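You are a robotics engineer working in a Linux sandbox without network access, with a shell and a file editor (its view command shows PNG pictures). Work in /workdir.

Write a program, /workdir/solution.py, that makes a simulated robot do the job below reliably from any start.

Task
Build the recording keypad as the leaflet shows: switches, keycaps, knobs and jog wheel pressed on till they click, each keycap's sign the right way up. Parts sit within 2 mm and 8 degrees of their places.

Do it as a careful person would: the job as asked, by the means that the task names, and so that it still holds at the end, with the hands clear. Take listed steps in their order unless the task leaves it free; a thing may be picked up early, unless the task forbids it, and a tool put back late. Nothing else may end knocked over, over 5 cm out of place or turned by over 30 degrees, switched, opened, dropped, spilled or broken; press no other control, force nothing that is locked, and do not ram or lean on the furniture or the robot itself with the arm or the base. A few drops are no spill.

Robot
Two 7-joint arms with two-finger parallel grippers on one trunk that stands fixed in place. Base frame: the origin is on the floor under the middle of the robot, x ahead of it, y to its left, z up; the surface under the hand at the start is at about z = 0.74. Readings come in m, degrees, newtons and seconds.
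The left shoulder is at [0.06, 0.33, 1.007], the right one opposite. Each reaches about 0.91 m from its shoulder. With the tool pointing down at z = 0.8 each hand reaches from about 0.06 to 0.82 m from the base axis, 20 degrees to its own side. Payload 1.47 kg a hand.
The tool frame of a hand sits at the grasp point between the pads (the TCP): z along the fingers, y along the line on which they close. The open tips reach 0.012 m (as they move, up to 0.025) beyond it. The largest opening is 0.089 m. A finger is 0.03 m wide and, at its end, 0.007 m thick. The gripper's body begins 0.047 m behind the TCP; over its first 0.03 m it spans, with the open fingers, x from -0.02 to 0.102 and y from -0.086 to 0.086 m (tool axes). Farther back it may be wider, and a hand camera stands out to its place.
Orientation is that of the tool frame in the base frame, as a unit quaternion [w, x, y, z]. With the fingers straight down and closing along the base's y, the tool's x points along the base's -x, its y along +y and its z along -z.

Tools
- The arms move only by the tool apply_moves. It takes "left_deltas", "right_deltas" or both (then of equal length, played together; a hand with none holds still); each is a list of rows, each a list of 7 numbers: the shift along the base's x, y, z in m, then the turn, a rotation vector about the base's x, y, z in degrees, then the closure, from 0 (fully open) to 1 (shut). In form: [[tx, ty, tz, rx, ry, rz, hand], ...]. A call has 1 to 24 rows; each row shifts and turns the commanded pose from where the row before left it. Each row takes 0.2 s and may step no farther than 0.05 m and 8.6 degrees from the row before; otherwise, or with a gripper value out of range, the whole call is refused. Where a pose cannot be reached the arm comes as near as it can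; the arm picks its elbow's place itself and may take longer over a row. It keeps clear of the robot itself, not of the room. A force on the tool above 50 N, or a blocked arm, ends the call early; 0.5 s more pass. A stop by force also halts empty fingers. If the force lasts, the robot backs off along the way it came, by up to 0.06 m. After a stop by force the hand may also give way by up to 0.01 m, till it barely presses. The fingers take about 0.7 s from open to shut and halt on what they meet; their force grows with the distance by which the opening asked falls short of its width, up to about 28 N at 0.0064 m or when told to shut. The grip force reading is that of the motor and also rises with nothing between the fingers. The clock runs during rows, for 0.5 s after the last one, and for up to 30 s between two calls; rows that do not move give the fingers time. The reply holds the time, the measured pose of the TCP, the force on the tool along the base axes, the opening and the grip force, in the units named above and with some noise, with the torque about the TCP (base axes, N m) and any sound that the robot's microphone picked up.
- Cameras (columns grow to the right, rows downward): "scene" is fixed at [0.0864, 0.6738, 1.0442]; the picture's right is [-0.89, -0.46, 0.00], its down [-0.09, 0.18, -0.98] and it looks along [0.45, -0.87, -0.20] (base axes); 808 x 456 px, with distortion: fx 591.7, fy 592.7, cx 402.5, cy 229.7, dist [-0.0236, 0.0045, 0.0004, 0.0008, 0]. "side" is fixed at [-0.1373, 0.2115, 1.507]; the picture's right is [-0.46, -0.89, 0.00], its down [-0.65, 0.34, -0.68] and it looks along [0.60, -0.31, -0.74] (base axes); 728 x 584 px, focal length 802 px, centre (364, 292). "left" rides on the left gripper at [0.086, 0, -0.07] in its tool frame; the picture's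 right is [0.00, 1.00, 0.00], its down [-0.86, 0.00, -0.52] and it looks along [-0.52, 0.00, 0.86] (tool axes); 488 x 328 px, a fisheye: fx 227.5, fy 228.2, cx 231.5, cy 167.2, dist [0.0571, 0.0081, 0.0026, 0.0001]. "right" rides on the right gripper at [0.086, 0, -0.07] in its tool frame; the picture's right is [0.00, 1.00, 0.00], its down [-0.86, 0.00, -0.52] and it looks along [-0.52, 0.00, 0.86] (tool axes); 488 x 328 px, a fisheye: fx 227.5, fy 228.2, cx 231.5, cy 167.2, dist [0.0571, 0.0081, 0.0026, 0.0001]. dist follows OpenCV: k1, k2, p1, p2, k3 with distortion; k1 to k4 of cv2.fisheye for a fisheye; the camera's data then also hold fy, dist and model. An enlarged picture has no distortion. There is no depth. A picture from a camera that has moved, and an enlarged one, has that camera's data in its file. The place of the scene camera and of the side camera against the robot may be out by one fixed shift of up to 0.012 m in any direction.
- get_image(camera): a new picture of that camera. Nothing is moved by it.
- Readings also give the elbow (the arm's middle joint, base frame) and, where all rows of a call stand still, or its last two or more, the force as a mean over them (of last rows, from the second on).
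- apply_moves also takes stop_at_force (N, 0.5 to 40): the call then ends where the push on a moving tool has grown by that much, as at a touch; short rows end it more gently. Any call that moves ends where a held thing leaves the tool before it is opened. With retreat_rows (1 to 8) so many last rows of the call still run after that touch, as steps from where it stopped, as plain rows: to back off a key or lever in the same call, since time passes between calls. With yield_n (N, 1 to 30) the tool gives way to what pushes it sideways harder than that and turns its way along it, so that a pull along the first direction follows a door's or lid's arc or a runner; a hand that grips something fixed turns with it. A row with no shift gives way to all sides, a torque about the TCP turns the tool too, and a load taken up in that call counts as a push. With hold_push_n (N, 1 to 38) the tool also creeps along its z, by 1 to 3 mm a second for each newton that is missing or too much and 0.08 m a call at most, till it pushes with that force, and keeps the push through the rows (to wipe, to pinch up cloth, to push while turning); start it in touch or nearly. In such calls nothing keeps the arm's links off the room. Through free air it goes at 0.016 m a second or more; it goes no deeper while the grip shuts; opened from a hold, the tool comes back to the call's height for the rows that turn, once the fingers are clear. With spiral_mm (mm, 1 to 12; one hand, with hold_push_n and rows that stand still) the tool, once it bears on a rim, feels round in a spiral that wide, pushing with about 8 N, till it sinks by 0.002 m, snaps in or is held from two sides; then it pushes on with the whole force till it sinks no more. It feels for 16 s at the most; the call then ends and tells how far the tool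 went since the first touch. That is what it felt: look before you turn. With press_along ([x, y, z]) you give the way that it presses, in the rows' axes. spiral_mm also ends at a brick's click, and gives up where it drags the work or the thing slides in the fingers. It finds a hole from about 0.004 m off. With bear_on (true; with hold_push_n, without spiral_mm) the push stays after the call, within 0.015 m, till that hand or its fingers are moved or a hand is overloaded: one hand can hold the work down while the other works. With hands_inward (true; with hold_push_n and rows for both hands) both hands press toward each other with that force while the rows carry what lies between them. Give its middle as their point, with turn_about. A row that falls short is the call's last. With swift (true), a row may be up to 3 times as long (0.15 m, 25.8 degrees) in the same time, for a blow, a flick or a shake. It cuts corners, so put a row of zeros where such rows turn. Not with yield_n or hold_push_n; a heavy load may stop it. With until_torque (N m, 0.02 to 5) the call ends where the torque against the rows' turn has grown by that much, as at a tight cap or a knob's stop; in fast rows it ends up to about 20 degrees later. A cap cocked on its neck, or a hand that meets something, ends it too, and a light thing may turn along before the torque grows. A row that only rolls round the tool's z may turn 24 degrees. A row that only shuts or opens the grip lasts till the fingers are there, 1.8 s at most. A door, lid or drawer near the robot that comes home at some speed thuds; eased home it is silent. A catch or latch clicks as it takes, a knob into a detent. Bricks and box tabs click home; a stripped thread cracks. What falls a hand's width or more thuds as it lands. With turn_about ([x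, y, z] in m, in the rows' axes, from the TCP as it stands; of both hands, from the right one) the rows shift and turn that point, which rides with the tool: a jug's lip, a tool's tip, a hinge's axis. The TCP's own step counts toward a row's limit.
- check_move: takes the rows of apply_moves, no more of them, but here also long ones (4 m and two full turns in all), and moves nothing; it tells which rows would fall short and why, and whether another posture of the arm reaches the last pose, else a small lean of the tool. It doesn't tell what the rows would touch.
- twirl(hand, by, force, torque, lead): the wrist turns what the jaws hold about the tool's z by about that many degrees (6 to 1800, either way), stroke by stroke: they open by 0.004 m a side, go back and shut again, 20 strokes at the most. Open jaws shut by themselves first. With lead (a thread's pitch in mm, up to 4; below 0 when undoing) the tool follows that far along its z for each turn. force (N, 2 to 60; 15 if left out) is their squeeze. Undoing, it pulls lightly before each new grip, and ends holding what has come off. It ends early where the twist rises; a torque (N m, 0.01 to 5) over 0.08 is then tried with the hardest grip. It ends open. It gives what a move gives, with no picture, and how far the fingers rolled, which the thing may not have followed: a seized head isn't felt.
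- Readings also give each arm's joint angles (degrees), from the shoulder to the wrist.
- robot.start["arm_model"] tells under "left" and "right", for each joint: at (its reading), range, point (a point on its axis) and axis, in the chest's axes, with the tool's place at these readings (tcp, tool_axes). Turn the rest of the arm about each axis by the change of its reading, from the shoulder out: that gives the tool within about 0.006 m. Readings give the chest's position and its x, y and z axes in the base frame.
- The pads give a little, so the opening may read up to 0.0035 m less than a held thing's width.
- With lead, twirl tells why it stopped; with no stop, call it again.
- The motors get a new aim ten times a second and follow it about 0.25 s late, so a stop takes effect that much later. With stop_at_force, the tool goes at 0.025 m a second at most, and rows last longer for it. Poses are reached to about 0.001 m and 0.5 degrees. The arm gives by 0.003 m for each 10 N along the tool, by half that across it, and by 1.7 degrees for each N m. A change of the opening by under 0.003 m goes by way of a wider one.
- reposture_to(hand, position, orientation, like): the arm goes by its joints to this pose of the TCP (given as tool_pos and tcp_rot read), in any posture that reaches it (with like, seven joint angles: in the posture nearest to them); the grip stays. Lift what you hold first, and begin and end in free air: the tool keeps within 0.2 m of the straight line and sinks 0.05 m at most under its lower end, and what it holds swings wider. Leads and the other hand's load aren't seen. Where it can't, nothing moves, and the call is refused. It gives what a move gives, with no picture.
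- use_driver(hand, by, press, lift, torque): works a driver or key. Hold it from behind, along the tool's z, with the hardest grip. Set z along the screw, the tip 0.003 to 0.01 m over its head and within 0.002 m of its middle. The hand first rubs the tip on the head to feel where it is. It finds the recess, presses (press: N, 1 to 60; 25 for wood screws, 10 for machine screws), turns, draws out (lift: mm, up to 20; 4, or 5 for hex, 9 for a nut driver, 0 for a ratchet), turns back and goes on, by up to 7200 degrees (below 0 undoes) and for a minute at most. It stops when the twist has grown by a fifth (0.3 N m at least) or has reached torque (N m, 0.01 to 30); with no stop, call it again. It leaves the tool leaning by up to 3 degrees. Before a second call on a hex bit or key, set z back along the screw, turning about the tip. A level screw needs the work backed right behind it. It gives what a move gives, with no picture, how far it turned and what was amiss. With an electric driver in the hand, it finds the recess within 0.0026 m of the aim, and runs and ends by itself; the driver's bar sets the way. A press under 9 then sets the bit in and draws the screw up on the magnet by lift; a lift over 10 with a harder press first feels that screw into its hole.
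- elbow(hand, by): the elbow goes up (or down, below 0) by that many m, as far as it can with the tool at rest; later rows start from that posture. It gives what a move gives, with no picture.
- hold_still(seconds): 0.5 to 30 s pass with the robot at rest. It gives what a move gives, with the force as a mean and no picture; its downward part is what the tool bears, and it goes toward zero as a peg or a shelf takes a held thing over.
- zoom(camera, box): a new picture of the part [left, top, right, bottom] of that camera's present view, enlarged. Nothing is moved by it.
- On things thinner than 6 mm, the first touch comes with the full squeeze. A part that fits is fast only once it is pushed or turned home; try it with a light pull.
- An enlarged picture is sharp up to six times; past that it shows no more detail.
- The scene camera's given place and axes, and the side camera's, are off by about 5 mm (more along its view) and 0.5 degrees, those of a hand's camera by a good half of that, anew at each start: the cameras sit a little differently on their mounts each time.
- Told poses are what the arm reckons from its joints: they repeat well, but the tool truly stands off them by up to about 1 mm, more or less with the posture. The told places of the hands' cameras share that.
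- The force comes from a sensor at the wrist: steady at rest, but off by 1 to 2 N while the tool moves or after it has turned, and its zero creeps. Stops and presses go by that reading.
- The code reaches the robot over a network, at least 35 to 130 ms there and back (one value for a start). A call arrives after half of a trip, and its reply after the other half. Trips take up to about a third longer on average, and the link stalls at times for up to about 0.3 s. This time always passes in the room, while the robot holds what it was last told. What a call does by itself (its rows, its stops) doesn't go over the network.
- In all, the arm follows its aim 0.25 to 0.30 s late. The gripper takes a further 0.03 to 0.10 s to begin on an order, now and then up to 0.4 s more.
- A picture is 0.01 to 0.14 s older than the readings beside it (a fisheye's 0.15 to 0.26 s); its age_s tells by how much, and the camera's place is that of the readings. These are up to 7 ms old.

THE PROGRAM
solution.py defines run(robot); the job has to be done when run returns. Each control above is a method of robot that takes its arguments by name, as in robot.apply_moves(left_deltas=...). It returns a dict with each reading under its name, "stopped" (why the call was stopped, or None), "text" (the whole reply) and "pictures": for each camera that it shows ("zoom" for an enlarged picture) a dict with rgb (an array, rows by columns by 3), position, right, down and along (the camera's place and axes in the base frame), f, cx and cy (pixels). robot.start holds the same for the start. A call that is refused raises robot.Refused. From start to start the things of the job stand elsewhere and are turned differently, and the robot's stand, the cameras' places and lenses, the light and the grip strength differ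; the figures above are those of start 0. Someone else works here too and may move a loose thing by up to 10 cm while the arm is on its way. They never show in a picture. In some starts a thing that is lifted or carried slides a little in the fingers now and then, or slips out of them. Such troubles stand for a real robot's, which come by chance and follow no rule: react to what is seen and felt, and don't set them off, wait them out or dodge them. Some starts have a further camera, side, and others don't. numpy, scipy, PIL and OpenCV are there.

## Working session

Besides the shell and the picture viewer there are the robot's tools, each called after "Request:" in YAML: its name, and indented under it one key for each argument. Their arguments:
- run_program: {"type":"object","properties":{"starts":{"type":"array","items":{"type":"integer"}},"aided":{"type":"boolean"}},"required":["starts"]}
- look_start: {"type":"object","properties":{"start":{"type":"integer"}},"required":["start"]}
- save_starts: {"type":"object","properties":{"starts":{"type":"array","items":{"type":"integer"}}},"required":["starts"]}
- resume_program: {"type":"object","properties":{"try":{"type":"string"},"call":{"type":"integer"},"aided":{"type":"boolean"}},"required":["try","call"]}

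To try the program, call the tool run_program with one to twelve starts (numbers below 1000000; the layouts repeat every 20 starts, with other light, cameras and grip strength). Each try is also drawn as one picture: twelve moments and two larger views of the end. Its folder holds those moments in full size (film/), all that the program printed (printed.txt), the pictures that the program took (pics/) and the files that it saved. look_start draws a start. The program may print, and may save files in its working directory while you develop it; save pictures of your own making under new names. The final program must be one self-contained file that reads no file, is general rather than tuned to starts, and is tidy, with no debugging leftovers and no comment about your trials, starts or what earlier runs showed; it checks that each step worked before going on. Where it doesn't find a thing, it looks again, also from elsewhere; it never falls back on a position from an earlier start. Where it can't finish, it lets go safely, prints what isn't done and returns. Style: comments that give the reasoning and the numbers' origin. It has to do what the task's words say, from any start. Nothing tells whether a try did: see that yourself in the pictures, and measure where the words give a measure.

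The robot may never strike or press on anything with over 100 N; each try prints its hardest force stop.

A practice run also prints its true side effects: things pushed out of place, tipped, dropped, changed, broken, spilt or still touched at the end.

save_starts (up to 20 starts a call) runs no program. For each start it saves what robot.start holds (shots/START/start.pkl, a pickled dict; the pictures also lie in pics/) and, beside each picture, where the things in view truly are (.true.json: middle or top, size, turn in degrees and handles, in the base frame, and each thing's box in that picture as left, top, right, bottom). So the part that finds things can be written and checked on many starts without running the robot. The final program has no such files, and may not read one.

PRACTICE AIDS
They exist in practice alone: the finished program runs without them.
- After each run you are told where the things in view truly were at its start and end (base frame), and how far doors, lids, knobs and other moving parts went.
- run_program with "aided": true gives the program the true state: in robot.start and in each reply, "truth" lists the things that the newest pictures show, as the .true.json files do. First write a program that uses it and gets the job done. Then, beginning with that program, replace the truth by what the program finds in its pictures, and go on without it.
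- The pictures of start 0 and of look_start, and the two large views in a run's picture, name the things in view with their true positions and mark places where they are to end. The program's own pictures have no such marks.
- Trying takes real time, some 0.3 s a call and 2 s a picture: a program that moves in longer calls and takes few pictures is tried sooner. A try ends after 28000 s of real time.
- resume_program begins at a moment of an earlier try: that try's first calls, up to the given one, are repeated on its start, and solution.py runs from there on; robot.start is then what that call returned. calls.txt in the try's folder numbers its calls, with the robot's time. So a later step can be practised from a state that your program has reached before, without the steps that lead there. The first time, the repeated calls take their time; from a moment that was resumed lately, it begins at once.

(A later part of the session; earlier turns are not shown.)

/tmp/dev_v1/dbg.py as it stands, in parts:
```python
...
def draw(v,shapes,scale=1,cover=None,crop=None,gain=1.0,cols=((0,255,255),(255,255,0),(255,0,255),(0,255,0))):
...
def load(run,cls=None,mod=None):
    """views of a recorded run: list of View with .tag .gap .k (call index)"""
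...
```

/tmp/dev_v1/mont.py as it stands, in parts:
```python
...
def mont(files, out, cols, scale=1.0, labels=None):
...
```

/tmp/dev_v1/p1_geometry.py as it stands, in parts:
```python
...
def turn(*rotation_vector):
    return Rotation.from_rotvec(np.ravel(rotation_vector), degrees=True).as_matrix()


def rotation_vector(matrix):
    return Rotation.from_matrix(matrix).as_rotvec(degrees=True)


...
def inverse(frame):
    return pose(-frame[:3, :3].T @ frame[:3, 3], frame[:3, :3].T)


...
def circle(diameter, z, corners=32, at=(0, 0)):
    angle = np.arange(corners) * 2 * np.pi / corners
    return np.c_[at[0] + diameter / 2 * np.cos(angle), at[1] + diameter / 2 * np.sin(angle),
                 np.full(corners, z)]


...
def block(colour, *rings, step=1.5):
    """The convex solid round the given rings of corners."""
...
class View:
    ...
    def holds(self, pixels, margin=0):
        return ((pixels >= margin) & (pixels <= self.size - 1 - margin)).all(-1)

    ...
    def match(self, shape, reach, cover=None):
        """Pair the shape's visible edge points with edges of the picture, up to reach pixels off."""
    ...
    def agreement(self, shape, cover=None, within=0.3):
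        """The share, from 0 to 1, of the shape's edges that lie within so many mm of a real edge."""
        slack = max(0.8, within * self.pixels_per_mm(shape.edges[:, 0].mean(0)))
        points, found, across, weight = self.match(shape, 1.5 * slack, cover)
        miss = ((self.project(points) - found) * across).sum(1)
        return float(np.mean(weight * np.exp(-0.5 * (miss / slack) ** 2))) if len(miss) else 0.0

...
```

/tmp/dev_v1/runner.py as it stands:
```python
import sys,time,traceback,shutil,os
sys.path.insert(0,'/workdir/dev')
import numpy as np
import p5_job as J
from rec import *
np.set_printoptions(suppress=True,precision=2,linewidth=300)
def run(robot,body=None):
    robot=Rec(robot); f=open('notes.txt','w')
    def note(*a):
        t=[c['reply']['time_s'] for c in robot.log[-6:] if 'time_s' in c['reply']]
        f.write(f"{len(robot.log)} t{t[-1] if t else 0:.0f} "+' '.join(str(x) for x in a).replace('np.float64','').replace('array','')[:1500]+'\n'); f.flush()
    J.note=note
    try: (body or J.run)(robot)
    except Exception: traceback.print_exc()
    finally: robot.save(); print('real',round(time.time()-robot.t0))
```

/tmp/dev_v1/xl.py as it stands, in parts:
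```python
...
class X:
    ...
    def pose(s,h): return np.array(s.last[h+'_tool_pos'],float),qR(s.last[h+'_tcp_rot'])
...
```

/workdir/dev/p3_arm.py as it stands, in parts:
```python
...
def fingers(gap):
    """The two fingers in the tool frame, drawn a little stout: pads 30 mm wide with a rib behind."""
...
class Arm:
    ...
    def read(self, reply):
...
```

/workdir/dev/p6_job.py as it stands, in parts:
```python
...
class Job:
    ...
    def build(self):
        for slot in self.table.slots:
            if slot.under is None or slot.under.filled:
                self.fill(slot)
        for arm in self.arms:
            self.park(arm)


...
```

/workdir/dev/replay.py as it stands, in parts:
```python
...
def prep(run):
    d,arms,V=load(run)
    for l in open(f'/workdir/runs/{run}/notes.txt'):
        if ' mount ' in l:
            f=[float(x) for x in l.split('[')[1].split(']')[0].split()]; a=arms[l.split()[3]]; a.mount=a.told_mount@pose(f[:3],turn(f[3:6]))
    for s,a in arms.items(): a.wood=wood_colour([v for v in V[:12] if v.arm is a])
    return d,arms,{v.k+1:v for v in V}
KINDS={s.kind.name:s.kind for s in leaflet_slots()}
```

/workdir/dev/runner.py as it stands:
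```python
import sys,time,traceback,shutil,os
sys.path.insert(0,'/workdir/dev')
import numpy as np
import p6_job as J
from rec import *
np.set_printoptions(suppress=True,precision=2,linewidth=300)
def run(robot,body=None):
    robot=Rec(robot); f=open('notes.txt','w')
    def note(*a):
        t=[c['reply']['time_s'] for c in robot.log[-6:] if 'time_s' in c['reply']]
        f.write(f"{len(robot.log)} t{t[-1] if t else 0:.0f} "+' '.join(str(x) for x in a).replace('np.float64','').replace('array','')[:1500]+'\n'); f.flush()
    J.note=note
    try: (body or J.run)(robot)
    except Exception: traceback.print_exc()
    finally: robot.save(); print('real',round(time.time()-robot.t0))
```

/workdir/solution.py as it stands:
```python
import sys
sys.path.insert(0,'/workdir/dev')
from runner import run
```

```bash
cd /workdir; cat dev/rec.py dev/summ.py dev/replay.py dev/dbg.py dev/mont.py; cat /tmp/l.py /tmp/v.py /tmp/t8.py; nproc; free -g
```

```text
import pickle,time,numpy as np
class Rec:
    """wraps the robot: logs every call"""
    def __init__(s,robot):
        s._r=robot; s.start=robot.start; s.Refused=robot.Refused; s.log=[]; s.t0=time.time(); s.tag=None
    def __getattr__(s,name):
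        f=getattr(s._r,name)
        def g(**k):
            r=f(**k); s.log.append(dict(name=name,args=k,reply=r,tag=s.tag)); s.last=r; return r
        return g
    def save(s,fn='log.pkl'):
        pickle.dump(dict(start=s.start,log=s.log),open(fn,'wb'))
def extra(text):
    return [l for l in text.split('\n') if l and not l.startswith(('left_','right_','chest','time_s','left joints','right joints'))]
"""short digest of runs' notes"""
import sys,re,glob,numpy as np
for run in sys.argv[1:]:
  for d in sorted(glob.glob(f'/workdir/runs/{run}*')):
    L=open(d+'/notes.txt').read().splitlines(); print('==',d.split('/')[-1],L[-1].split()[1])
    def vals(key,i): return [float(re.findall(r'-?\d+\.\d+',l.split(key)[1])[i]) for l in L if key in l]
    print('  min inspect %.2f hold %.2f case %.2f home %.2f'%tuple(min(vals(k,0) or [9]) for k in (' inspect ',' hold ',' case ',' home ')) if not any('TROUBLE the case' in l for l in L) else '')
    first=True
    for l in L:
        w=l.split(); k=w[2]; f=[float(x) for x in re.findall(r'-?\d+\.\d*',l)]
        if k=='survey':
            P=re.findall(r'([a-z ]+):(\d\.\d+)@(\S+)',l); print('  ',w[0],'survey',len(P),[f'{a.strip()}:{b}@{c}' for a,b,c in P if float(b)<.42 or '/T' in c]); continue
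        if (k in('TROUBLE','examine','rescue','note') or ' move ' in l or 'press False' in l or 'more' in l or (k=='plan' and f[0]>5) or (k=='inspect' and f[0]<.5) or (k=='case' and f[0]<.5) or (k=='home' and f[0]<.45)
            or (k=='hold' and (f[0]<.42 or max(map(abs,f[1:4]))>2.5 or max(map(abs,f[4:7]))>3)) or (k=='mount' and (f[-1]>.8 or w[4]!='4'))): print('  ',re.sub(r'\s+',' ',l)[:150])
"""replays a recorded run through the present code as far as the calls agree; hooks see each fit"""
import sys,re; sys.path.insert(0,'/workdir/dev')
from dbg import *
from p6_job import *
def prep(run):
    d,arms,V=load(run)
    for l in open(f'/workdir/runs/{run}/notes.txt'):
        if ' mount ' in l:
            f=[float(x) for x in l.split('[')[1].split(']')[0].split()]; a=arms[l.split()[3]]; a.mount=a.told_mount@pose(f[:3],turn(f[3:6]))
    for s,a in arms.items(): a.wood=wood_colour([v for v in V[:12] if v.arm is a])
    return d,arms,{v.k+1:v for v in V}
KINDS={s.kind.name:s.kind for s in leaflet_slots()}
import sys,pickle,numpy as np,cv2
sys.path.insert(0,'/workdir/dev')
from mont import mont
import p1_geometry as G
CAM_AXES = np.array([[0, 1, 0], [-0.8559, 0, -0.5171], [-0.5171, 0, 0.8559]]).T
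class FakeArm:
    def __init__(s): s.mount=G.pose([86,0,-70],G.Rotation.from_matrix(CAM_AXES).as_matrix()); s.nominal=s.mount.copy()
def view_of(l,arm,cls=None):
    p=l['pic']; A=G.Rotation.from_matrix(np.array([p['right'],p['down'],p['along']]).T).as_matrix()
    pos=l['pos'] if 'pos' in l else np.array(l['p'])*1e3
    v=(cls or G.View)(p,G.pose(pos,A@arm.nominal[:3,:3].T),arm); v.gap=l.get('gap'); v.tag=l.get('tag'); return v
def draw(v,shapes,scale=1,cover=None,crop=None,gain=1.0,cols=((0,255,255),(255,255,0),(255,0,255),(0,255,0))):
    im=np.clip(v.rgb[...,::-1]*float(gain),0,255).astype(np.uint8); o=np.zeros(2)
    if crop is not None:
        c=v.project(np.array(crop[0],float)); r=crop[1]*v.pixels_per_mm(np.array(crop[0],float)); n=crop[2]
        scale=n/(2*r); o=c-r
        im=cv2.warpAffine(im,np.array([[scale,0,-o[0]*scale],[0,scale,-o[1]*scale]]),(n,n),flags=cv2.INTER_CUBIC)
    else: im=cv2.warpAffine(im,np.array([[scale,0,0],[0,scale,0.]]),(int(488*scale),)*2,flags=cv2.INTER_CUBIC)
    im=np.ascontiguousarray(im)
    for s,c in zip(shapes,list(cols)*20):
        P,D=s.visible_edges(v.eye,cover)
        for u in (v.project(P)-o)*scale:
            if abs(u).max()<3000: cv2.circle(im,(int(u[0]*16),int(u[1]*16)),12,c,-1,cv2.LINE_AA,4)
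    return im
HE={(20,'left'):([.65,-3.44,1.28],[.06,.03,-.57]),(20,'right'):([-3.83,.57,2.48],[.08,-.07,-.22]),(2,'left'):([-5.97,-1.63,8.14],[.11,.3,-.03]),(2,'right'):([-1.26,-1.62,3.76],[-.05,.15,.05]),(8,'left'):([-1.23,-2.94,-.13],[-.28,-.11,.04]),(8,'right'):([3.63,1.94,-4.89],[.23,.01,.12])}
def arm_for(st,side):
    arm=FakeArm(); t,r=HE[st,side]; arm.mount=G.pose(arm.nominal[:3,3]+t,arm.nominal[:3,:3]@G.turn(r)); return arm
np.set_printoptions(suppress=True,precision=2,linewidth=200)
import p3_arm as A3
class Stub:
    def __init__(s,start): s.start=start
def load(run,cls=None,mod=None):
    """views of a recorded run: list of View with .tag .gap .k (call index)"""
    d=pickle.load(open(f'/workdir/runs/{run}/log.pkl','rb')); M=mod or A3
    arms={s:M.Arm(Stub(d['start']),s) for s in ('left','right')}; V=[]
    for k,c in enumerate(d['log']):
        if c['name']=='zoom':
            a=arms[c['args']['camera']]; p=c['reply']['pictures']['zoom']
            v=(cls or M.View)(p,G.pose(a.position,a.axes_of(p)@a.told_mount[:3,:3].T),a); v.tag=c['tag']; v.gap=a.gap; v.k=k; V.append(v)
        elif 'left_tool_pos' in c['reply']:
            for a in arms.values(): a.read(c['reply'])
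    return d,arms,V
import sys, cv2, numpy as np
def mont(files, out, cols, scale=1.0, labels=None):
    ims=[cv2.imread(f) if isinstance(f,str) else f for f in files]
    ims=[cv2.resize(i,None,fx=scale,fy=scale,interpolation=cv2.INTER_AREA if scale<1 else cv2.INTER_CUBIC) for i in ims]
    h=max(i.shape[0] for i in ims); w=max(i.shape[1] for i in ims)
    rows=(len(ims)+cols-1)//cols
    M=np.zeros((rows*h,cols*w,3),np.uint8)
    for k,i in enumerate(ims):
        r,c=divmod(k,cols); M[r*h:r*h+i.shape[0],c*w:c*w+i.shape[1]]=i
        lab=labels[k] if labels else (files[k].split('/')[-1][:-4] if isinstance(files[k],str) else str(k))
        cv2.putText(M,lab,(c*w+3,r*h+14),cv2.FONT_HERSHEY_SIMPLEX,0.45,(0,255,255),1)
    cv2.imwrite(out,M)
if __name__=='__main__':
    mont(sys.argv[4:],sys.argv[1],int(sys.argv[2]),float(sys.argv[3]))
import pickle,sys,numpy as np
sys.path.insert(0,'/workdir/dev')
from rec import extra
np.set_printoptions(suppress=True,precision=2,linewidth=250)
d=pickle.load(open(f'/workdir/runs/{sys.argv[1]}/log.pkl','rb'))
for rng in sys.argv[2:]:
    a,b=(map(int,rng.split('-')) if '-' in rng else (int(rng),)*2)
    for k in range(a,min(b,len(d['log']))+1):
        c=d['log'][k-1]; r=c['reply']; A=c['args']
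        if c['name']=='zoom': print(k,'zoom',A['camera'],A['box']); continue
        s=A.get('hand') or ('left' if 'left_deltas' in A else 'right')
        rows=np.array(A.get(s+'_deltas',[[0]*7]))
        print(k,c['name'][:5],s,len(rows),(rows[:,:3].sum(0)*1e3).round(1),rows[:,3:6].sum(0).round(1),round(rows[-1,6],2),{x:A[x] for x in A if 'deltas' not in x and x not in('hand','like','orientation')},'t',r['time_s'],'pos',np.array(r[s+'_tool_pos'])*1e3,'F',r[s+'_ft_force'],'gap',round(r[s+'_finger_gap']*1e3,1),'J',np.round(r[s+'_joint angles']).astype(int),[x[:110] for x in extra(r['text'])])
import sys; sys.path.insert(0,'/workdir/dev')
from dbg import *
ims=[];lab=[]
for a in sys.argv[1:]:
    if '_' in a: d=pickle.load(open(f'/workdir/runs/{a}/log.pkl','rb')); run=a; continue
    ims.append(cv2.resize(np.ascontiguousarray(d['log'][int(a)-1]['reply']['pictures']['zoom']['rgb'][...,::-1]),(360,360),interpolation=cv2.INTER_AREA)); lab.append(run+' '+a)
mont(ims,'/workdir/view/v.png',min(4,len(ims)),1,lab)
import sys; sys.path.insert(0,'/workdir/dev')
from replay import *
ims=[];lab=[]
for run,ks in (('012_start20',(372,381,405)),('012_start1',(335,430,458)),('012_start0',(324,360))):
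    d,arms,V=prep(run); kind=KINDS['gold knob']
    for k in ks:
        v=V[k]; fr=v.tool@pose((0,0,21.3),turn(180,0,0))@pose(-kind.middle); cover=fingers(v.gap).at(v.tool)
        f2=v.fit(kind.shape.at(pose(-kind.middle)),fr@pose(kind.middle),np.array((1.5,0.2,0.7,0.3,1.5,0.4)),2.0,cover,v.tool[:3,:3])
        print(run,k,(inverse(v.tool)@f2)[:3,3],v.agreement(kind.shape.at(fr),cover),v.agreement(kind.shape.at(f2@pose(-kind.middle)),cover))
        ims.append(draw(v,[kind.shape.at(f2@pose(-kind.middle))],cover=cover,crop=(apply(fr,kind.middle),17,400),gain=1.6)); lab.append(f'{run} {k}')
mont(ims,'/workdir/view/v.png',4,1,lab)
2
               total        used        free      shared  buff/cache   available
Mem:               3           0           3           0           0           3
Swap:              0           0           0
```

View /workdir/start0/pics/000_side.png

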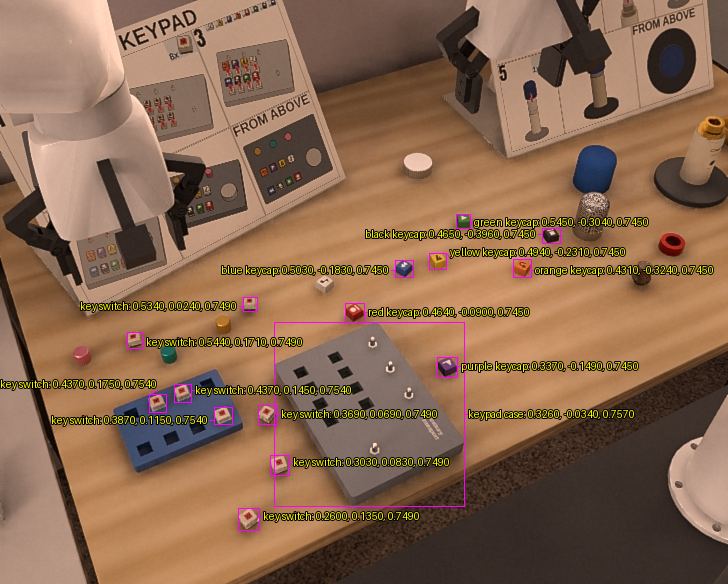

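```bash
cd /workdir; cat > dev/build.py <<'E'
"""python3 dev/build.py final|dev : writes /workdir/solution.py"""
import sys,glob,re
if sys.argv[1]=='dev':
    open('/workdir/solution.py','w').write("import sys\nsys.path.insert(0,'/workdir/dev')\nfrom runner import run\n")
else:
    parts=[''.join(l for l in open(f) if not l.rstrip().endswith('# DEV')).strip('\n') for f in sorted(glob.glob('/workdir/dev/p[0-9]_*.py'))]
    text=parts[0]+'\n'+'\n\n\n'.join(parts[1:])+'\n'
    open('/workdir/solution.py','w').write(text)
    compile(text,'solution.py','exec')
    print(len(text.splitlines()),'lines; longest',max(map(len,text.splitlines())))
E
cat > dev/p0_head.py <<'E'
"""Build the recording keypad as its leaflet shows.

The hand cameras survey the table, and edge models of the case and the parts are
fitted to their pictures. Each part is then looked at from close by, taken, seen
again in the fingers, and pressed into its slot till the microphone hears it click.
A part that has fallen over, or that the arm at the case cannot take well, is first
stood up or put elsewhere. After any surprise the table is surveyed anew.
"""
E
python3 dev/build.py final; python3 -c "import solution"; grep -n "note(" solution.py; grep -E "inspect (gold|teal|pink|jog)" runs/012_start{0,1,3}/notes.txt
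```

```text
1427 lines; longest 120
runs/012_start0/notes.txt:319 t439 inspect gold knob 0.79 (([517.8,  65.7, 748.6]), 0, 0)
runs/012_start0/notes.txt:336 t460 inspect teal knob 0.78 (([504.5, 140.5, 748.6]), 0, 0)
runs/012_start0/notes.txt:355 t487 inspect pink knob 0.7 (([549.2, 233.4, 748.7]), 0, 0)
runs/012_start0/notes.txt:386 t528 inspect jog wheel 0.72 (([ 678.6, -305.9,  747.8]), 0, 0)
runs/012_start1/notes.txt:330 t457 inspect gold knob 0.79 (([643.3, 371.5, 748.6]), 0, 0)
runs/012_start1/notes.txt:378 t517 inspect gold knob 0.78 (([ 506.5, -143.2,  748.6]), 0, 0)
runs/012_start1/notes.txt:408 t559 inspect gold knob 0.73 (([544.5, -55.4, 748.6]), 0, 0)
runs/012_start1/notes.txt:425 t579 inspect teal knob 0.75 (([671. , 280.7, 748.6]), 0, 0)
runs/012_start1/notes.txt:453 t611 inspect pink knob 0.78 (([731.4, 346.8, 748.6]), 0, 0)
runs/012_start1/notes.txt:470 t638 inspect jog wheel 0.75 (([ 676.9, -157.8,  748. ]), 0, 0)
runs/012_start3/notes.txt:326 t440 inspect gold knob 0.66 (([596.9, 247.1, 748.6]), 0, 0)
runs/012_start3/notes.txt:344 t460 inspect teal knob 0.72 (([444.1, 131.3, 748.6]), 0, 0)
runs/012_start3/notes.txt:362 t481 inspect pink knob 0.76 (([576.3, 328.7, 748.6]), 0, 0)
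runs/012_start3/notes.txt:379 t507 inspect jog wheel 0.65 (([ 577.9, -257.9,  748. ]), 0, 0)
```

```bash
cd /workdir; cat > /tmp/k1.py <<'E'
import sys; sys.path.insert(0,'/workdir/dev')
from replay import *
ims=[];lab=[]
for run in ('012_start0','012_start1'):
    d,arms,V=prep(run)
    L=open(f'/workdir/runs/{run}/notes.txt').read().splitlines()
    seen=set()
    for l in L:
        m=re.match(r'(\d+) t\d+ inspect (\w+ knob|jog wheel) \S+ \(\(\[(.*?)\]',l)
        if m and m[2] not in seen:
            seen.add(m[2])
            v=V[int(m[1])]; mid=np.array([float(x) for x in m[3].split(',')]); kind=KINDS[m[2]]
            ims.append(draw(v,[],crop=(mid,0.5*kind.width+8,400),gain=1.3)); lab.append(f'{run} {m[1]}')
mont(ims,'/workdir/view/v.png',4,1,lab)
E
timeout 300 python3 /tmp/k1.py
```

```text
(no output)
```

View /workdir/view/v.png

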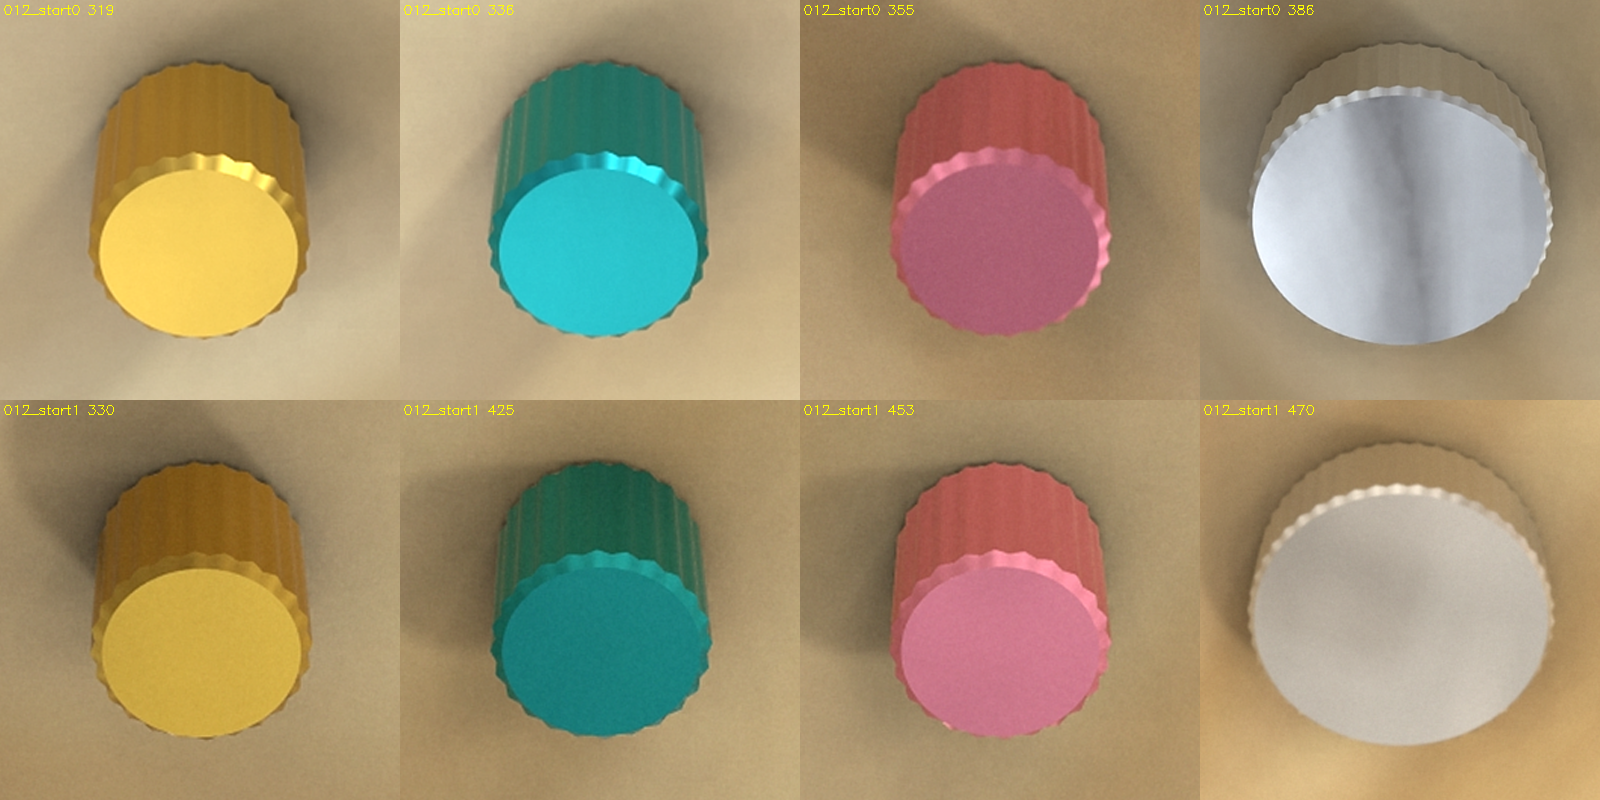

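```bash
cd /workdir; for r in runs/011_* runs/012_*; do echo == $r; awk '/inspect gold/{p=1} p' $r/notes.txt | grep -E " (hold|press|home|plan) " | sed -E 's/ t[0-9]+ / /; s/ +/ /g' | awk '/plan/{printf "%s %s %s tw%s |", $1,$3,$5,$(NF-3); next} /hold/{printf " H %s %s %s %s %s %s|",$3,$4,$5,$6,$7,$8; next} /press/{sub(/\] \[[^\]]*\] (True|False)$/,"]"); $1=""; printf "%s|",$0; next} {$1="";print}' | cut -c1-330; done
```

```text
== runs/011_start2
303 left seat tw[ |332 left seat tw[ | H 0.66 [0.1 0.1 0.3] [0. 0.5| press True [-0.1 0.6] [-0.1 -0.3 0. ]| home gold knob 0.7 [ 0.1 0.1 -0.1] 0.0
348 left seat tw[ | H 0.63 [0.8 0.1 0.2] [0.1 0.1| press False [ 0.9 -0. ] [ 0.4 -0.1 9.3]| H 0.64 [-0.1 -0. 0. ] [-0.| press True [ 0.6 -0.2] [-0.3 -0.2 -0.2]| home teal knob 0.67 [ 0.1 0.1 -0.1] -0.0
374 left seat tw[ | H 0.65 [-1.3 0.1 -0.1] [ 0.| press True [-0.2 -0.1] [-0.3 -0. 0.2]| home pink knob 0.72 [ 0.1 0.2 -0.1] 0.0
392 right seat tw[ | H 0.71 [-0.2 0. -0.3] [ 0.1| press False [0.9 0.3] [-0.2 0.6 9.2]| H 0.74 [-0.1 -0. -0.1] [-0.1 1.5| press True [-1. 0.5] [-0.3 0. 0.7]| home jog wheel 0.77 [-0.1 -0. 0.3] 0.0
== runs/011_start8
357 left seat tw[ | H 0.67 [-0.1 -0. 0.1] [ 0.| press False [-0.4 0.1] [ 0.2 -0.5 9.3]| H 0.6 [-0.2 -0. -0.1] [-0. -0.5| press True [ 0.4 -0.1] [-0.1 0.2 -0.6]| home gold knob 0.69 [-0.2 0. -0.1] 0.0
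383 left seat tw[ | H 0.67 [ 0.2 -0.1 0.2] [-0.| press True [-0.8 0. ] [-0.1 0.5 -0.1]| home teal knob 0.67 [-0.2 -0. -0.1] -0.0
399 left seat tw[ | H 0.68 [-0.1 -0. 0.2] [-0. 0.2| press True [0.1 0.5] [-0.3 0.1 -0.4]| home pink knob 0.72 [-0.2 -0. -0. ] 0.0
418 right seat tw[ | H 0.76 [ 0.2 0.2 -0.2] [-0.1| press True [0.1 0.1] [0.1 0.3 0.3]| home jog wheel 0.71 [-0. 0. 0.2] -0.0
== runs/012_start0
319 right seat tw[ | H 0.65 [0. 0.1 0.3] [ 0.| press True [ 0.8 -0.5] [0. 0.1 0.3]| home gold knob 0.78 [-0.1 0.1 -0.1] -0.0
336 right seat tw[ | H 0.71 [-0.4 0. 0.2] [-0. 0.1| press True [-0.2 0.1] [ 0.1 -0.1 -0.2]| home teal knob 0.79 [-0.2 0.1 -0.1] 0.0
355 left seat tw[ | H 0.64 [-0.3 -0. 0.1] [-0. 0.1| press False [ 0.2 -0.4] [ 0.2 -0.1 9.3]| H 0.69 [-0.6 -0.1 -0.1] [-0. 0.5| press True [-0. -0.5] [0.4 0.1 0.4]| home pink knob 0.74 [-0.1 -0.1 -0. ] -0.0
386 right seat tw[ | H 0.8 [-1. 0. -0.4] [-0.1 0.2| press True [0.2 0. ] [-0.1 0.1 0.6]| home jog wheel 0.8 [ 0. -0.1 -0. ] -0.0
== runs/012_start1
330 left seat tw[ | H 0.71 [-0.2 0.1 0.2] [ 0.| press False [-0.2 -0.6] [ 0.5 -0.6 8.6]| H 0.74 [-1.3 0. 0.1] [ 0.2| H 0.78 [-0.1 0. 0.1] [ 0.|378 left seat tw[ |408 left seat tw[ | H 0.67 [-0.4 0. 0.1] [ 0.| press True [-0.4 -0.7] [ 0. 0.1 -0. ]| home gold knob 0.7 [-0. -0.1 0. ] -0.0
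425 left seat tw[ | H 0.66 [-0. 0. 0.2] [0. 0.4| press False [ 0.3 -0.4] [ 0.1 -0.5 9.3]| H 0.63 [-0.5 -0. 0.1] [-0.5 -3.3| press True [-0.3 0.6] [ 0.1 0.5 -0.3]| home teal knob 0.65 [-0.1 -0.2 -0. ] 0.0
453 left seat tw[ | H 0.65 [0.2 0. 0.1] [ 0.| press True [ 0.1 -0.2] [-0.2 0.2 0.4]| home pink knob 0.67 [-0.1 -0.3 -0. ] 0.0
470 right seat tw[ | H 0.73 [ 0.1 0.1 -0.3] [| press True [ 0.5 -0.7] [ 0.1 -0.2 0.6]| home jog wheel 0.77 [ 0.1 -0. -0. ] -0.0
== runs/012_start20
367 right seat tw[ | H 0.69 [-2. -0. -0.5] [-0. -0.2| press False [0. 0.2] [ 1.1 -0.3 8.3]| H 0.72 [ 0.1 0. -0.2] [-0.| press False [-0.1 0.1] [ 1.6 -1.1 7.4]| H 0.75 [ 0.1 0. -0.1] [-0.| press True [-0.2 0.6] [ 1.6 -1.2 -2. ]| home gold knob 0.77 [-0.1 0.1 -0.1] -0.0
400 right seat tw[ | H 0.63 [-1. 0.1 -0.1] [ 0.| press True [ 0.5 -0.6] [-0. -0.2 -0.3]| home teal knob 0.77 [-0.1 0.1 -0.1] -0.0
419 left seat tw[ | H 0.64 [-0.1 0. 0.2] [0. 0.3| press False [ 0.3 -0.3] [-0.3 -0.2 9.7]| H 0.68 [-0.2 -0. 0.1] [0. 0.1| press True [0.2 0.1] [0. 0.1 0. ]| home pink knob 0.69 [-0.1 -0.1 -0.1] -0.0
445 right seat tw[ | H 0.72 [-0.1 0.1 -0.4] [-0. -0.| press True [ 0.2 -0.9] [-0.2 -0. 0.5]| home jog wheel 0.76 [ 0. -0. 0.1] 0.0
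== runs/012_start3
326 left seat tw[ | H 0.66 [-0.4 -0. 0. ] [| press True [0.3 0.8] [-0.1 0. -0.1]| home gold knob 0.66 [-0.2 0.1 -0. ] 0.0
344 left seat tw[ | H 0.67 [ 0.1 -0. 0.1] [| press True [-0.4 0.2] [-0.2 0.1 0.2]| home teal knob 0.58 [-0.2 0.1 -0. ] 0.0
362 left seat tw[ | H 0.68 [-0.4 0. 0. ] [| press True [ 0.1 -0.2] [-0.1 0.2 0.1]| home pink knob 0.68 [-0.1 0.1 0. ] -0.0
379 right seat tw[ | H 0.78 [ 0.1 0.1 -0.4] [0.| press True [-0.8 0.3] [-0.2 -0.1 1.1]| home jog wheel 0.74 [0.1 0.2 0.6] -0.0
== runs/012_start4
322 left seat tw[ | H 0.67 [-0.1 0.1 0.1] [0. 0.2| press True [-0.8 0.4] [ 0.3 -0.2 -0.2]| home gold knob 0.79 [ 0.1 -0. -0.1] -0.0
340 left seat tw[ | H 0.61 [0.7 0.1 0.3] [0. 0.1| press True [-0.4 0.5] [ 0.5 -0.4 0.1]| home teal knob 0.73 [ 0. -0. -0.1] -0.0
358 left seat tw[ | H 0.69 [-0.3 0.1 0.1] [0. 0.2| press True [0.5 0.8] [ 0.1 -0.1 -0. ]| home pink knob 0.7 [ 0.1 -0.1 -0.1] 0.0
376 left seat tw[ | H 0.8 [-0.3 0.1 0. ] [| press True [-0.2 0.1] [-0.2 0.3 0.8]| home jog wheel 0.75 [ 0.1 -0. 0. ] -0.0
== runs/012_start5
350 left seat tw[ | H 0.69 [0.1 0.1 0.2] [ 0.| press True [-0. -0.6] [-0.1 -0.3 0.4]| home gold knob 0.77 [-0.1 -0. -0. ] 0.0
368 left seat tw[ | H 0.68 [-0.1 0.1 0.2] [0.1 0.4| press True [0.1 0.2] [0.3 0.2 0.3]| home teal knob 0.78 [-0.2 -0. -0.1] 0.0
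384 left move tw60 | H 0.68 [-0. 0. 0.2] [0. 0.2|395 left seat tw[ | H 0.66 [0.1 0. 0.2] [0. 0.3| press True [-0.1 0.1] [-0.1 -0. -0.2]| home pink knob 0.7 [ 0. -0.2 -0.1] -0.0
412 right seat tw[ | H 0.76 [-0. -0.1 -0.3] [0. 0.2| press True [-0.1 0.1] [ 0.2 -0.1 0.8]| home jog wheel 0.71 [ 0.2 -0. 0.4] -0.0
```

```bash
cd /workdir; grep -h "press False" runs/01[12]_*/notes.txt | cut -c1-120; python3 /tmp/l.py 012_start0 362-369 | cut -c1-260;  python3 /tmp/l.py 012_start20 374-379 384-387 394-398| cut -c1-360
```

```text
359 t492 press False [ 0.9 -0. ] [ 0.4 -0.1  9.3] [-1.2 -0.4 -0.6] True
403 t550 press False [0.9 0.3] [-0.2  0.6  9.2] [ 0.  -0.4 -0.3] True
368 t484 press False [-0.4  0.1] [ 0.2 -0.5  9.3] [-0.2  0.3  0. ] True
312 t432 press False [0.1 0. ] [ 0.3 -0.  -0.8] [-1.  -1.6  5.5] False
367 t503 press False [ 0.2 -0.4] [ 0.2 -0.1  9.3] [0.1 0.2 0. ] True
342 t473 press False [-0.2 -0.6] [ 0.5 -0.6  8.6] [ 0.5  0.5 -0.2] True
437 t594 press False [ 0.3 -0.4] [ 0.1 -0.5  9.3] [-0.2  0.2  0.1] True
378 t517 press False [0.  0.2] [ 1.1 -0.3  8.3] [ 1.9 -1.7  1. ] True
385 t525 press False [-0.1  0.1] [ 1.6 -1.1  7.4] [ 2.2 -1.5  0.4] True
431 t583 press False [ 0.3 -0.3] [-0.3 -0.2  9.7] [-0.5  0.5  0.1] True
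76 t132 press False [-0.2 -0.1] [-0.1 -0.3 -0.3] [-1.5 -1.2  3.8] False
362 apply left 3 [ -1.5   0.1 -13.2] [0. 0. 0.] 1.0 {'stop_at_force': 4} t 498.5 pos [310.6 -81.5 814.4] F [0.2, -0.1, 0.0] gap 17.8 J [  15   21   44  124  -22   42 -104] []
363 apply left 1 [-0.1 -0.2 -3.7] [0. 0. 0.] 1.0 {} t 499.4 pos [310.1 -82.  811.2] F [-0.2, 0.1, -0.2] gap 17.8 J [  16   22   44  124  -23   42 -104] []
364 apply left 1 [ 0.3  0.3 -2.5] [0. 0. 0.] 1.0 {} t 500.2 pos [310.4 -82.1 808.5] F [0.1, 0.0, -0.2] gap 17.8 J [  16   22   44  124  -23   42 -104] []
365 apply left 1 [ 0.   0.4 -1.3] [0. 0. 0.] 1.0 {} t 501.1 pos [310.  -81.  807.4] F [0.5, -0.1, -0.2] gap 17.8 J [  16   22   44  125  -23   41 -104] []
366 apply left 1 [ 0.4 -0.5 -1.2] [0. 0. 0.] 1.0 {} t 501.9 pos [310.6 -82.1 806.2] F [0.3, -0.3, 0.0] gap 17.8 J [  16   22   44  124  -24   41 -104] []
367 apply left 7 [  0.    0.  -15.9] [0. 0. 0.] 1.0 {'stop_at_force': 9} t 503.4 pos [310.6 -81.8 802.1] F [0.1, 0.2, 0.0] gap 17.8 J [  16   23   43  124  -24   41 -103] ['stopped in row 5 (left hand): the force on the tool changed by as much as was asked; th
368 apply left 4 [ 0.   0.  17.9] [0. 0. 0.] 1.0 {} t 504.9 pos [310.7 -81.6 820.9] F [-0.1, 0.2, -0.3] gap 17.8 J [  15   20   45  124  -21   43 -105] []
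369 apply left 4 [-0.2 -0.1  6.9] [0. 0. 0.] 1.0 {} t 506.3 pos [310.5 -81.4 827.3] F [0.0, 0.2, -0.4] gap 17.8 J [  14   20   46  124  -20   44 -106] []
374 apply right 3 [ -1.6   1.1 -12.7] [0. 0. 0.] 1.0 {'stop_at_force': 4} t 513.2 pos [393.3 -76.9 814.7] F [0.1, 0.1, 0.0] gap 17.6 J [-43  33  81 136 -46  48 -82] []
375 apply right 1 [-0.2 -0.3 -4.9] [0. 0. 0.] 1.0 {} t 514.0 pos [392.9 -78.  809. ] F [-0.1, 0.2, 0.1] gap 17.6 J [-42  33  79 136 -46  48 -81] []
376 apply right 1 [ 0.2  0.6 -1.2] [0. 0. 0.] 1.0 {} t 514.8 pos [393.2 -76.9 808.2] F [-0.1, 0.3, 0.0] gap 17.6 J [-42  33  79 136 -46  48 -81] []
377 apply right 1 [-0.1 -0.3 -1.9] [0. 0. 0.] 1.0 {} t 515.6 pos [393.1 -77.1 806. ] F [0.0, 0.2, 0.1] gap 17.6 J [-41  34  78 136 -47  47 -81] []
378 apply right 7 [  0.    0.  -16.6] [0. 0. 0.] 1.0 {'stop_at_force': 9} t 517.4 pos [394.2 -77.5 800.2] F [1.9, -1.7, 1.0] gap 17.6 J [-40  34  77 136 -48  47 -80] ['stopped in row 6 (right hand): the force on the tool changed by as much as was asked; the commanded pose now l']
379 apply right 4 [ 0.   0.  17.9] [0. 0. 0.] 1.0 {} t 518.9 pos [393.1 -77.6 818.3] F [0.0, 0.0, -0.1] gap 17.6 J [-44  33  82 136 -45  49 -82] []
384 apply right 1 [-0.2 -0.  -3.9] [0. 0. 0.] 1.0 {} t 522.8 pos [393.2 -77.1 809.3] F [-0.1, -0.1, 0.1] gap 17.6 J [-42  33  79 136 -46  48 -81] []
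385 apply right 9 [  0.   0. -20.] [0. 0. 0.] 1.0 {'stop_at_force': 9} t 524.9 pos [394.8 -78.2 799.2] F [2.2, -1.5, 0.4] gap 17.6 J [-40  33  76 136 -48  46 -80] ['stopped in row 8 (right hand): the force on the tool changed by as much as was asked; the commanded pose now l']
386 apply right 4 [ 0.   0.  17.9] [0. 0. 0.] 1.0 {} t 526.3 pos [393.3 -77.1 817.5] F [0.1, 0.3, -0.1] gap 17.6 J [-43  32  81 136 -45  48 -82] []
387 apply right 4 [ 0.1 -0.1  8.9] [0. 0. 0.] 1.0 {} t 527.7 pos [393.1 -77.5 826.8] F [0.1, 0.0, -0.2] gap 17.6 J [-45  32  84 136 -43  50 -83] []
394 apply right 1 [-0.3  0.6 -1.2] [0. 0. 0.] 1.0 {} t 532.6 pos [393.1 -76.8 805.2] F [0.1, -0.2, -0.2] gap 17.6 J [-41  33  78 136 -46  47 -81] []
395 apply right 1 [0. 0. 0.] [0. 0. 0.] 1.0 {'hold_push_n': 12, 'spiral_mm': 3} t 535.9 pos [394.8 -78.6 789.6] F [1.1, -0.1, 0.4] gap 17.6 J [-38  34  74 136 -49  45 -80] ['the right tool went since the first touch: [-0.0001, -0.0012, -0.0098]', 'heard: snap', 'stopped in row 1 (right hand): it sank and bears again, or is held from two sides; the commanded 
396 apply right 1 [0. 0. 0.] [0. 0. 0.] 0.72 {} t 536.9 pos [394.7 -78.6 789.6] F [0.1, 0.1, 0.0] gap 24.8 J [-38  34  74 136 -49  45 -80] []
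397 apply right 3 [ 0.   0.  32.3] [0. 0. 0.] 0.72 {} t 538.1 pos [395.1 -78.3 821.7] F [0.1, 0.0, -0.3] gap 24.8 J [-44  31  82 136 -44  48 -83] []
398 zoom right [137, 79, 324, 266]
```

```bash
cd /workdir; grep -E "plan|hold|press|grip" runs/012_start20/notes.txt | head -8 | cut -c1-200; cat > /tmp/holds.py <<'E'
"""collects the first hold view of each seating, with the press that followed"""
import sys,glob; sys.path.insert(0,'/workdir/dev')
from replay import *
out=[]
for run in sys.argv[1:]:
  for dd in sorted(glob.glob(f'/workdir/runs/{run}*')):
    name=dd.split('/')[-1]; d,arms,V=prep(name); cur=None
    for l in open(dd+'/notes.txt'):
        w=l.split(); k=w[2]; vec=[np.array([float(x) for x in re.split(r'[ ,]+',g.strip())]) for g in re.findall(r'\[([-\d. ,e]+)\]',l)]
        if k=='inspect': kn=re.match(r'\S+ \S+ inspect ([a-z ]+) ',l)[1]
        if k=='plan': cur=dict(run=name,kind=kn,seat='seat' in l,mid=vec[-1],presses=[],holds=[])
        if k=='hold' and cur and cur['seat']:
            if not cur['holds']:
                v=V[int(w[0])]; v.soft=v.soft.astype(np.float16); cur['view']=v; cur['k']=int(w[0]); out.append(cur)
            cur['holds'].append(vec[0])
        if k=='press' and cur and w[3]!='more': cur['presses'].append((w[3]=='True',vec[1]))
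    for a in arms.values(): a.robot=None; a.lens=None
pickle.dump(out,open('/tmp/holds.pkl','wb')); print(len(out))
E
timeout 500 python3 /tmp/holds.py 011 012
```

```text
44 t82 plan right 0.5 seat [369.  69. 776.] tw -111 lean 0 [397. -30. 754.] -41 [ 0.   0.  26.4]
47 t88 grip 14.1 [ 0.1 -0.6 -0.1] [ 17  29  36 120 -27  40 130]
49 t91 hold 0.6 [-0.   0.1  0.1] [ 0.  -0.1  0. ] gap 14.1
56 t98 press True [-0.3  1. ] [ 0.3 -0.3  0.3] [0.2 0.  1.1] True
61 t102 plan right 0.3 seat [260. 135. 776.] tw -54 lean 0 [372. -31. 754.] -43 [ 0.   0.  26.4]
64 t108 grip 14.1 [0.8 0.7 0.3] [ 22  34  47 118 -36  43  79]
66 t111 hold 0.59 [ 0.   0.1 -0.1] [ 0.  -0.2 -0. ] gap 14.1
73 t118 press True [ 0.1 -0.1] [-0.2 -0.1  0.1] [-0.3 -0.2  0.5] True
161
```

```bash
cd /workdir; cat > /tmp/h1.py <<'E'
import sys; sys.path.insert(0,'/workdir/dev')
from replay import *
H=pickle.load(open('/tmp/holds.pkl','rb'))
def start(h):
    v=h['view']; v.soft=v.soft.astype(np.float32); kind=KINDS[h['kind']]; shape=kind.shape.at(pose(-kind.middle)); cover=fingers(v.gap).at(v.tool)
    c=[v.tool@pose(h['mid']+h['holds'][0],turn(180,0,0)@turn(0,0,y)) for y in ((0,90,180,270) if kind.sign else (0,))]
    return v,kind,shape,cover,max(c,key=lambda f:v.agreement(shape.at(f),cover))
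if __name__=='__main__':
  R={}
  for h in H:
    v,kind,shape,cover,f0=start(h)
    f=v.fit(shape,f0,np.array((4,0.2,4,0.3,1.5,0.4)),1.0,cover,v.tool[:3,:3])
    o=(inverse(v.tool)@f)[:3,3]-h['mid']; rv=rotation_vector((inverse(v.tool)@f)[:3,:3]@(inverse(v.tool)@f0)[:3,:3].T)
    p=h['presses'][-1] if h['presses'] else (0,np.zeros(3))
    g='cap' if kind.sign else 'knob' if 'knob' in kind.name else kind.name
    R.setdefault(g,[]).append([*h['holds'][0][[0,2]],*o[[0,2]],rv[1],p[1][2]])
    if abs(h['holds'][0][0])>0.85 or abs(p[1][2])>1.2: print(h['run'],h['k'],kind.name,'old',h['holds'][0],'new',o,rv.round(1),'press',p[1],len(h['presses']))
  for g,r in R.items(): r=np.array(r); print(g,len(r),'median',np.median(r,0),'mad',1.48*np.median(abs(r-np.median(r,0)),0))
E
timeout 550 python3 /tmp/h1.py
```

```text
011_start2 179 orange keycap old [1.7 0.1 0.1] new [ 2.16  0.1  -0.51] [-0.  0.  0.] press [-0.2  0.1 -0.4] 1
011_start2 379 pink knob old [-1.3  0.1 -0.1] new [-2.22  0.13  0.46] [-0.  -0.5 -0. ] press [-0.3 -0.   0.2] 1
011_start8 115 switch old [1.1 0.  0.1] new [0.71 0.   0.04] [ 0.  0. -0.] press [-0.2  0.1 -0. ] 1
011_start8 202 orange keycap old [ 2.1 -0.  -1. ] new [ 1.82 -0.09 -0.55] [-0.   0.2  0. ] press [-0.2 -0.2  0.1] 1
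011_start8 328 green keycap old [-2.   0.2 -0.2] new [-2.57  0.27 -0.14] [0.  0.6 0.1] press [ 0.4  0.2 -0.3] 1
012_start0 391 jog wheel old [-1.   0.  -0.4] new [-0.78  0.04 -0.  ] [-0.1  0.2 -0. ] press [-0.1  0.1  0.6] 1
012_start1 84 switch old [0.9 0.  0.3] new [-0.19  0.02  1.17] [-0.   0.1  0. ] press [ 0.7 -0.1  1.3] 1
012_start1 298 green keycap old [1.9 0.2 0.5] new [-0.05  0.14  2.69] [-0.   0.6  0. ] press [ 1.7 -0.1  2.6] 1
012_start1 335 gold knob old [-0.2  0.1  0.2] new [-2.15  0.07  2.32] [ 0. -0. -0.] press [ 0.5 -0.6  8.6] 1
012_start20 129 switch old [ 0.3 -0.   0.1] new [ 0.47 -0.01 -0.21] [-0.1  0.1  0.1] press [-0.1  0.3  2.1] 1
012_start20 372 gold knob old [-2.  -0.  -0.5] new [-1.26  0.05 -1.01] [-0.  -0.5  0. ] press [ 1.6 -1.2 -2. ] 3
012_start20 405 teal knob old [-1.   0.1 -0.1] new [-1.91  0.12 -0.15] [-0.  -0.1  0. ] press [-0.  -0.2 -0.3] 1
012_start3 189 orange keycap old [-0.9  0.  -0.3] new [ 0.79  0.12 -1.1 ] [0. 0. 0.] press [ 0.2 -0.9 -1.4] 1
012_start4 222 yellow keycap old [0.9 0.1 0.3] new [ 0.88  0.09 -0.04] [-0.   0.2  0. ] press [-0.1 -0.1 -0.4] 1
012_start5 168 switch old [-0.2  0.1 -0. ] new [-0.14  0.1   0.4 ] [-0.  -0.1  0. ] press [ 0.3 -0.3  2.8] 1
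012_start5 237 white keycap old [ 1.  -0.   0.3] new [-0.79 -0.13  2.46] [-0.   0.5  0. ] press [-0.1  1.3  1.7] 1
switch 64 median [ 0.    0.    0.02  0.13 -0.02  0.2 ] mad [0.3  0.15 0.94 0.64 0.18 0.3 ]
cap 64 median [-0.1   0.   -0.12  0.    0.18 -0.3 ] mad [0.3  0.15 0.44 0.53 0.24 0.3 ]
knob 25 median [-0.1   0.2  -1.26  1.29 -0.45  0.  ] mad [0.3  0.15 0.93 0.81 0.25 0.3 ]
jog wheel 8 median [-0.05 -0.3   0.03  0.19  0.09  0.65] mad [0.22 0.15 0.38 0.21 0.19 0.22]
```

```bash
cd /workdir; cat > /tmp/h2.py <<'E'
import sys; sys.path.insert(0,'/workdir/dev'); sys.path.insert(0,'/tmp')
from h1 import *
for grp,p0 in (('knob',[18,16.2,17.3,1.2]),('wheel',[44,42.2,15.7,1.2])):
    S=[start(h) for h in H if grp in h['kind'] and abs(h['holds'][0][0])<.5][:12]
    def mk(p,k): return block('gold',circle(p[0],0),circle(p[0],p[2]-p[3]),circle(p[1],p[2])).at(pose(-k.middle))
    def score(p):
        s=[]
        for v,k,_,cover,f0 in S:
            sh=mk(p,k); f=v.fit(sh,f0,np.array((.5,0.2,.1,0.1,.3,0)),.6,cover,v.tool[:3,:3]); s.append(v.agreement(sh.at(f),cover,0.15))
        return np.mean(s)
    p=np.array(p0,float); best=score(p); print(grp,p,best)
    for step in (.3,.15):
        for it in range(2):
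            for e in np.r_[np.eye(4),[[0,0,1,1]]]:
                for sg in (1,-1):
                    while True:
                        q=p+sg*step*e; s=score(q)
                        if s>best+1e-3: p,best=q,s
                        else: break
        print(grp,p,best,flush=True)
E
timeout 570 python3 /tmp/h2.py
```

```text
knob [18.  16.2 17.3  1.2] 0.4731650517117372
knob [17.4 16.2 17.   2.1] 0.6764582679356922
knob [17.55 16.2  16.85  2.1 ] 0.7072549541082974
wheel [44.  42.2 15.7  1.2] 0.556618239382675
wheel [43.7 42.2 15.4  1.2] 0.6344385968600106
wheel [44.  42.2 15.4  1.5] 0.6872468293413102
```

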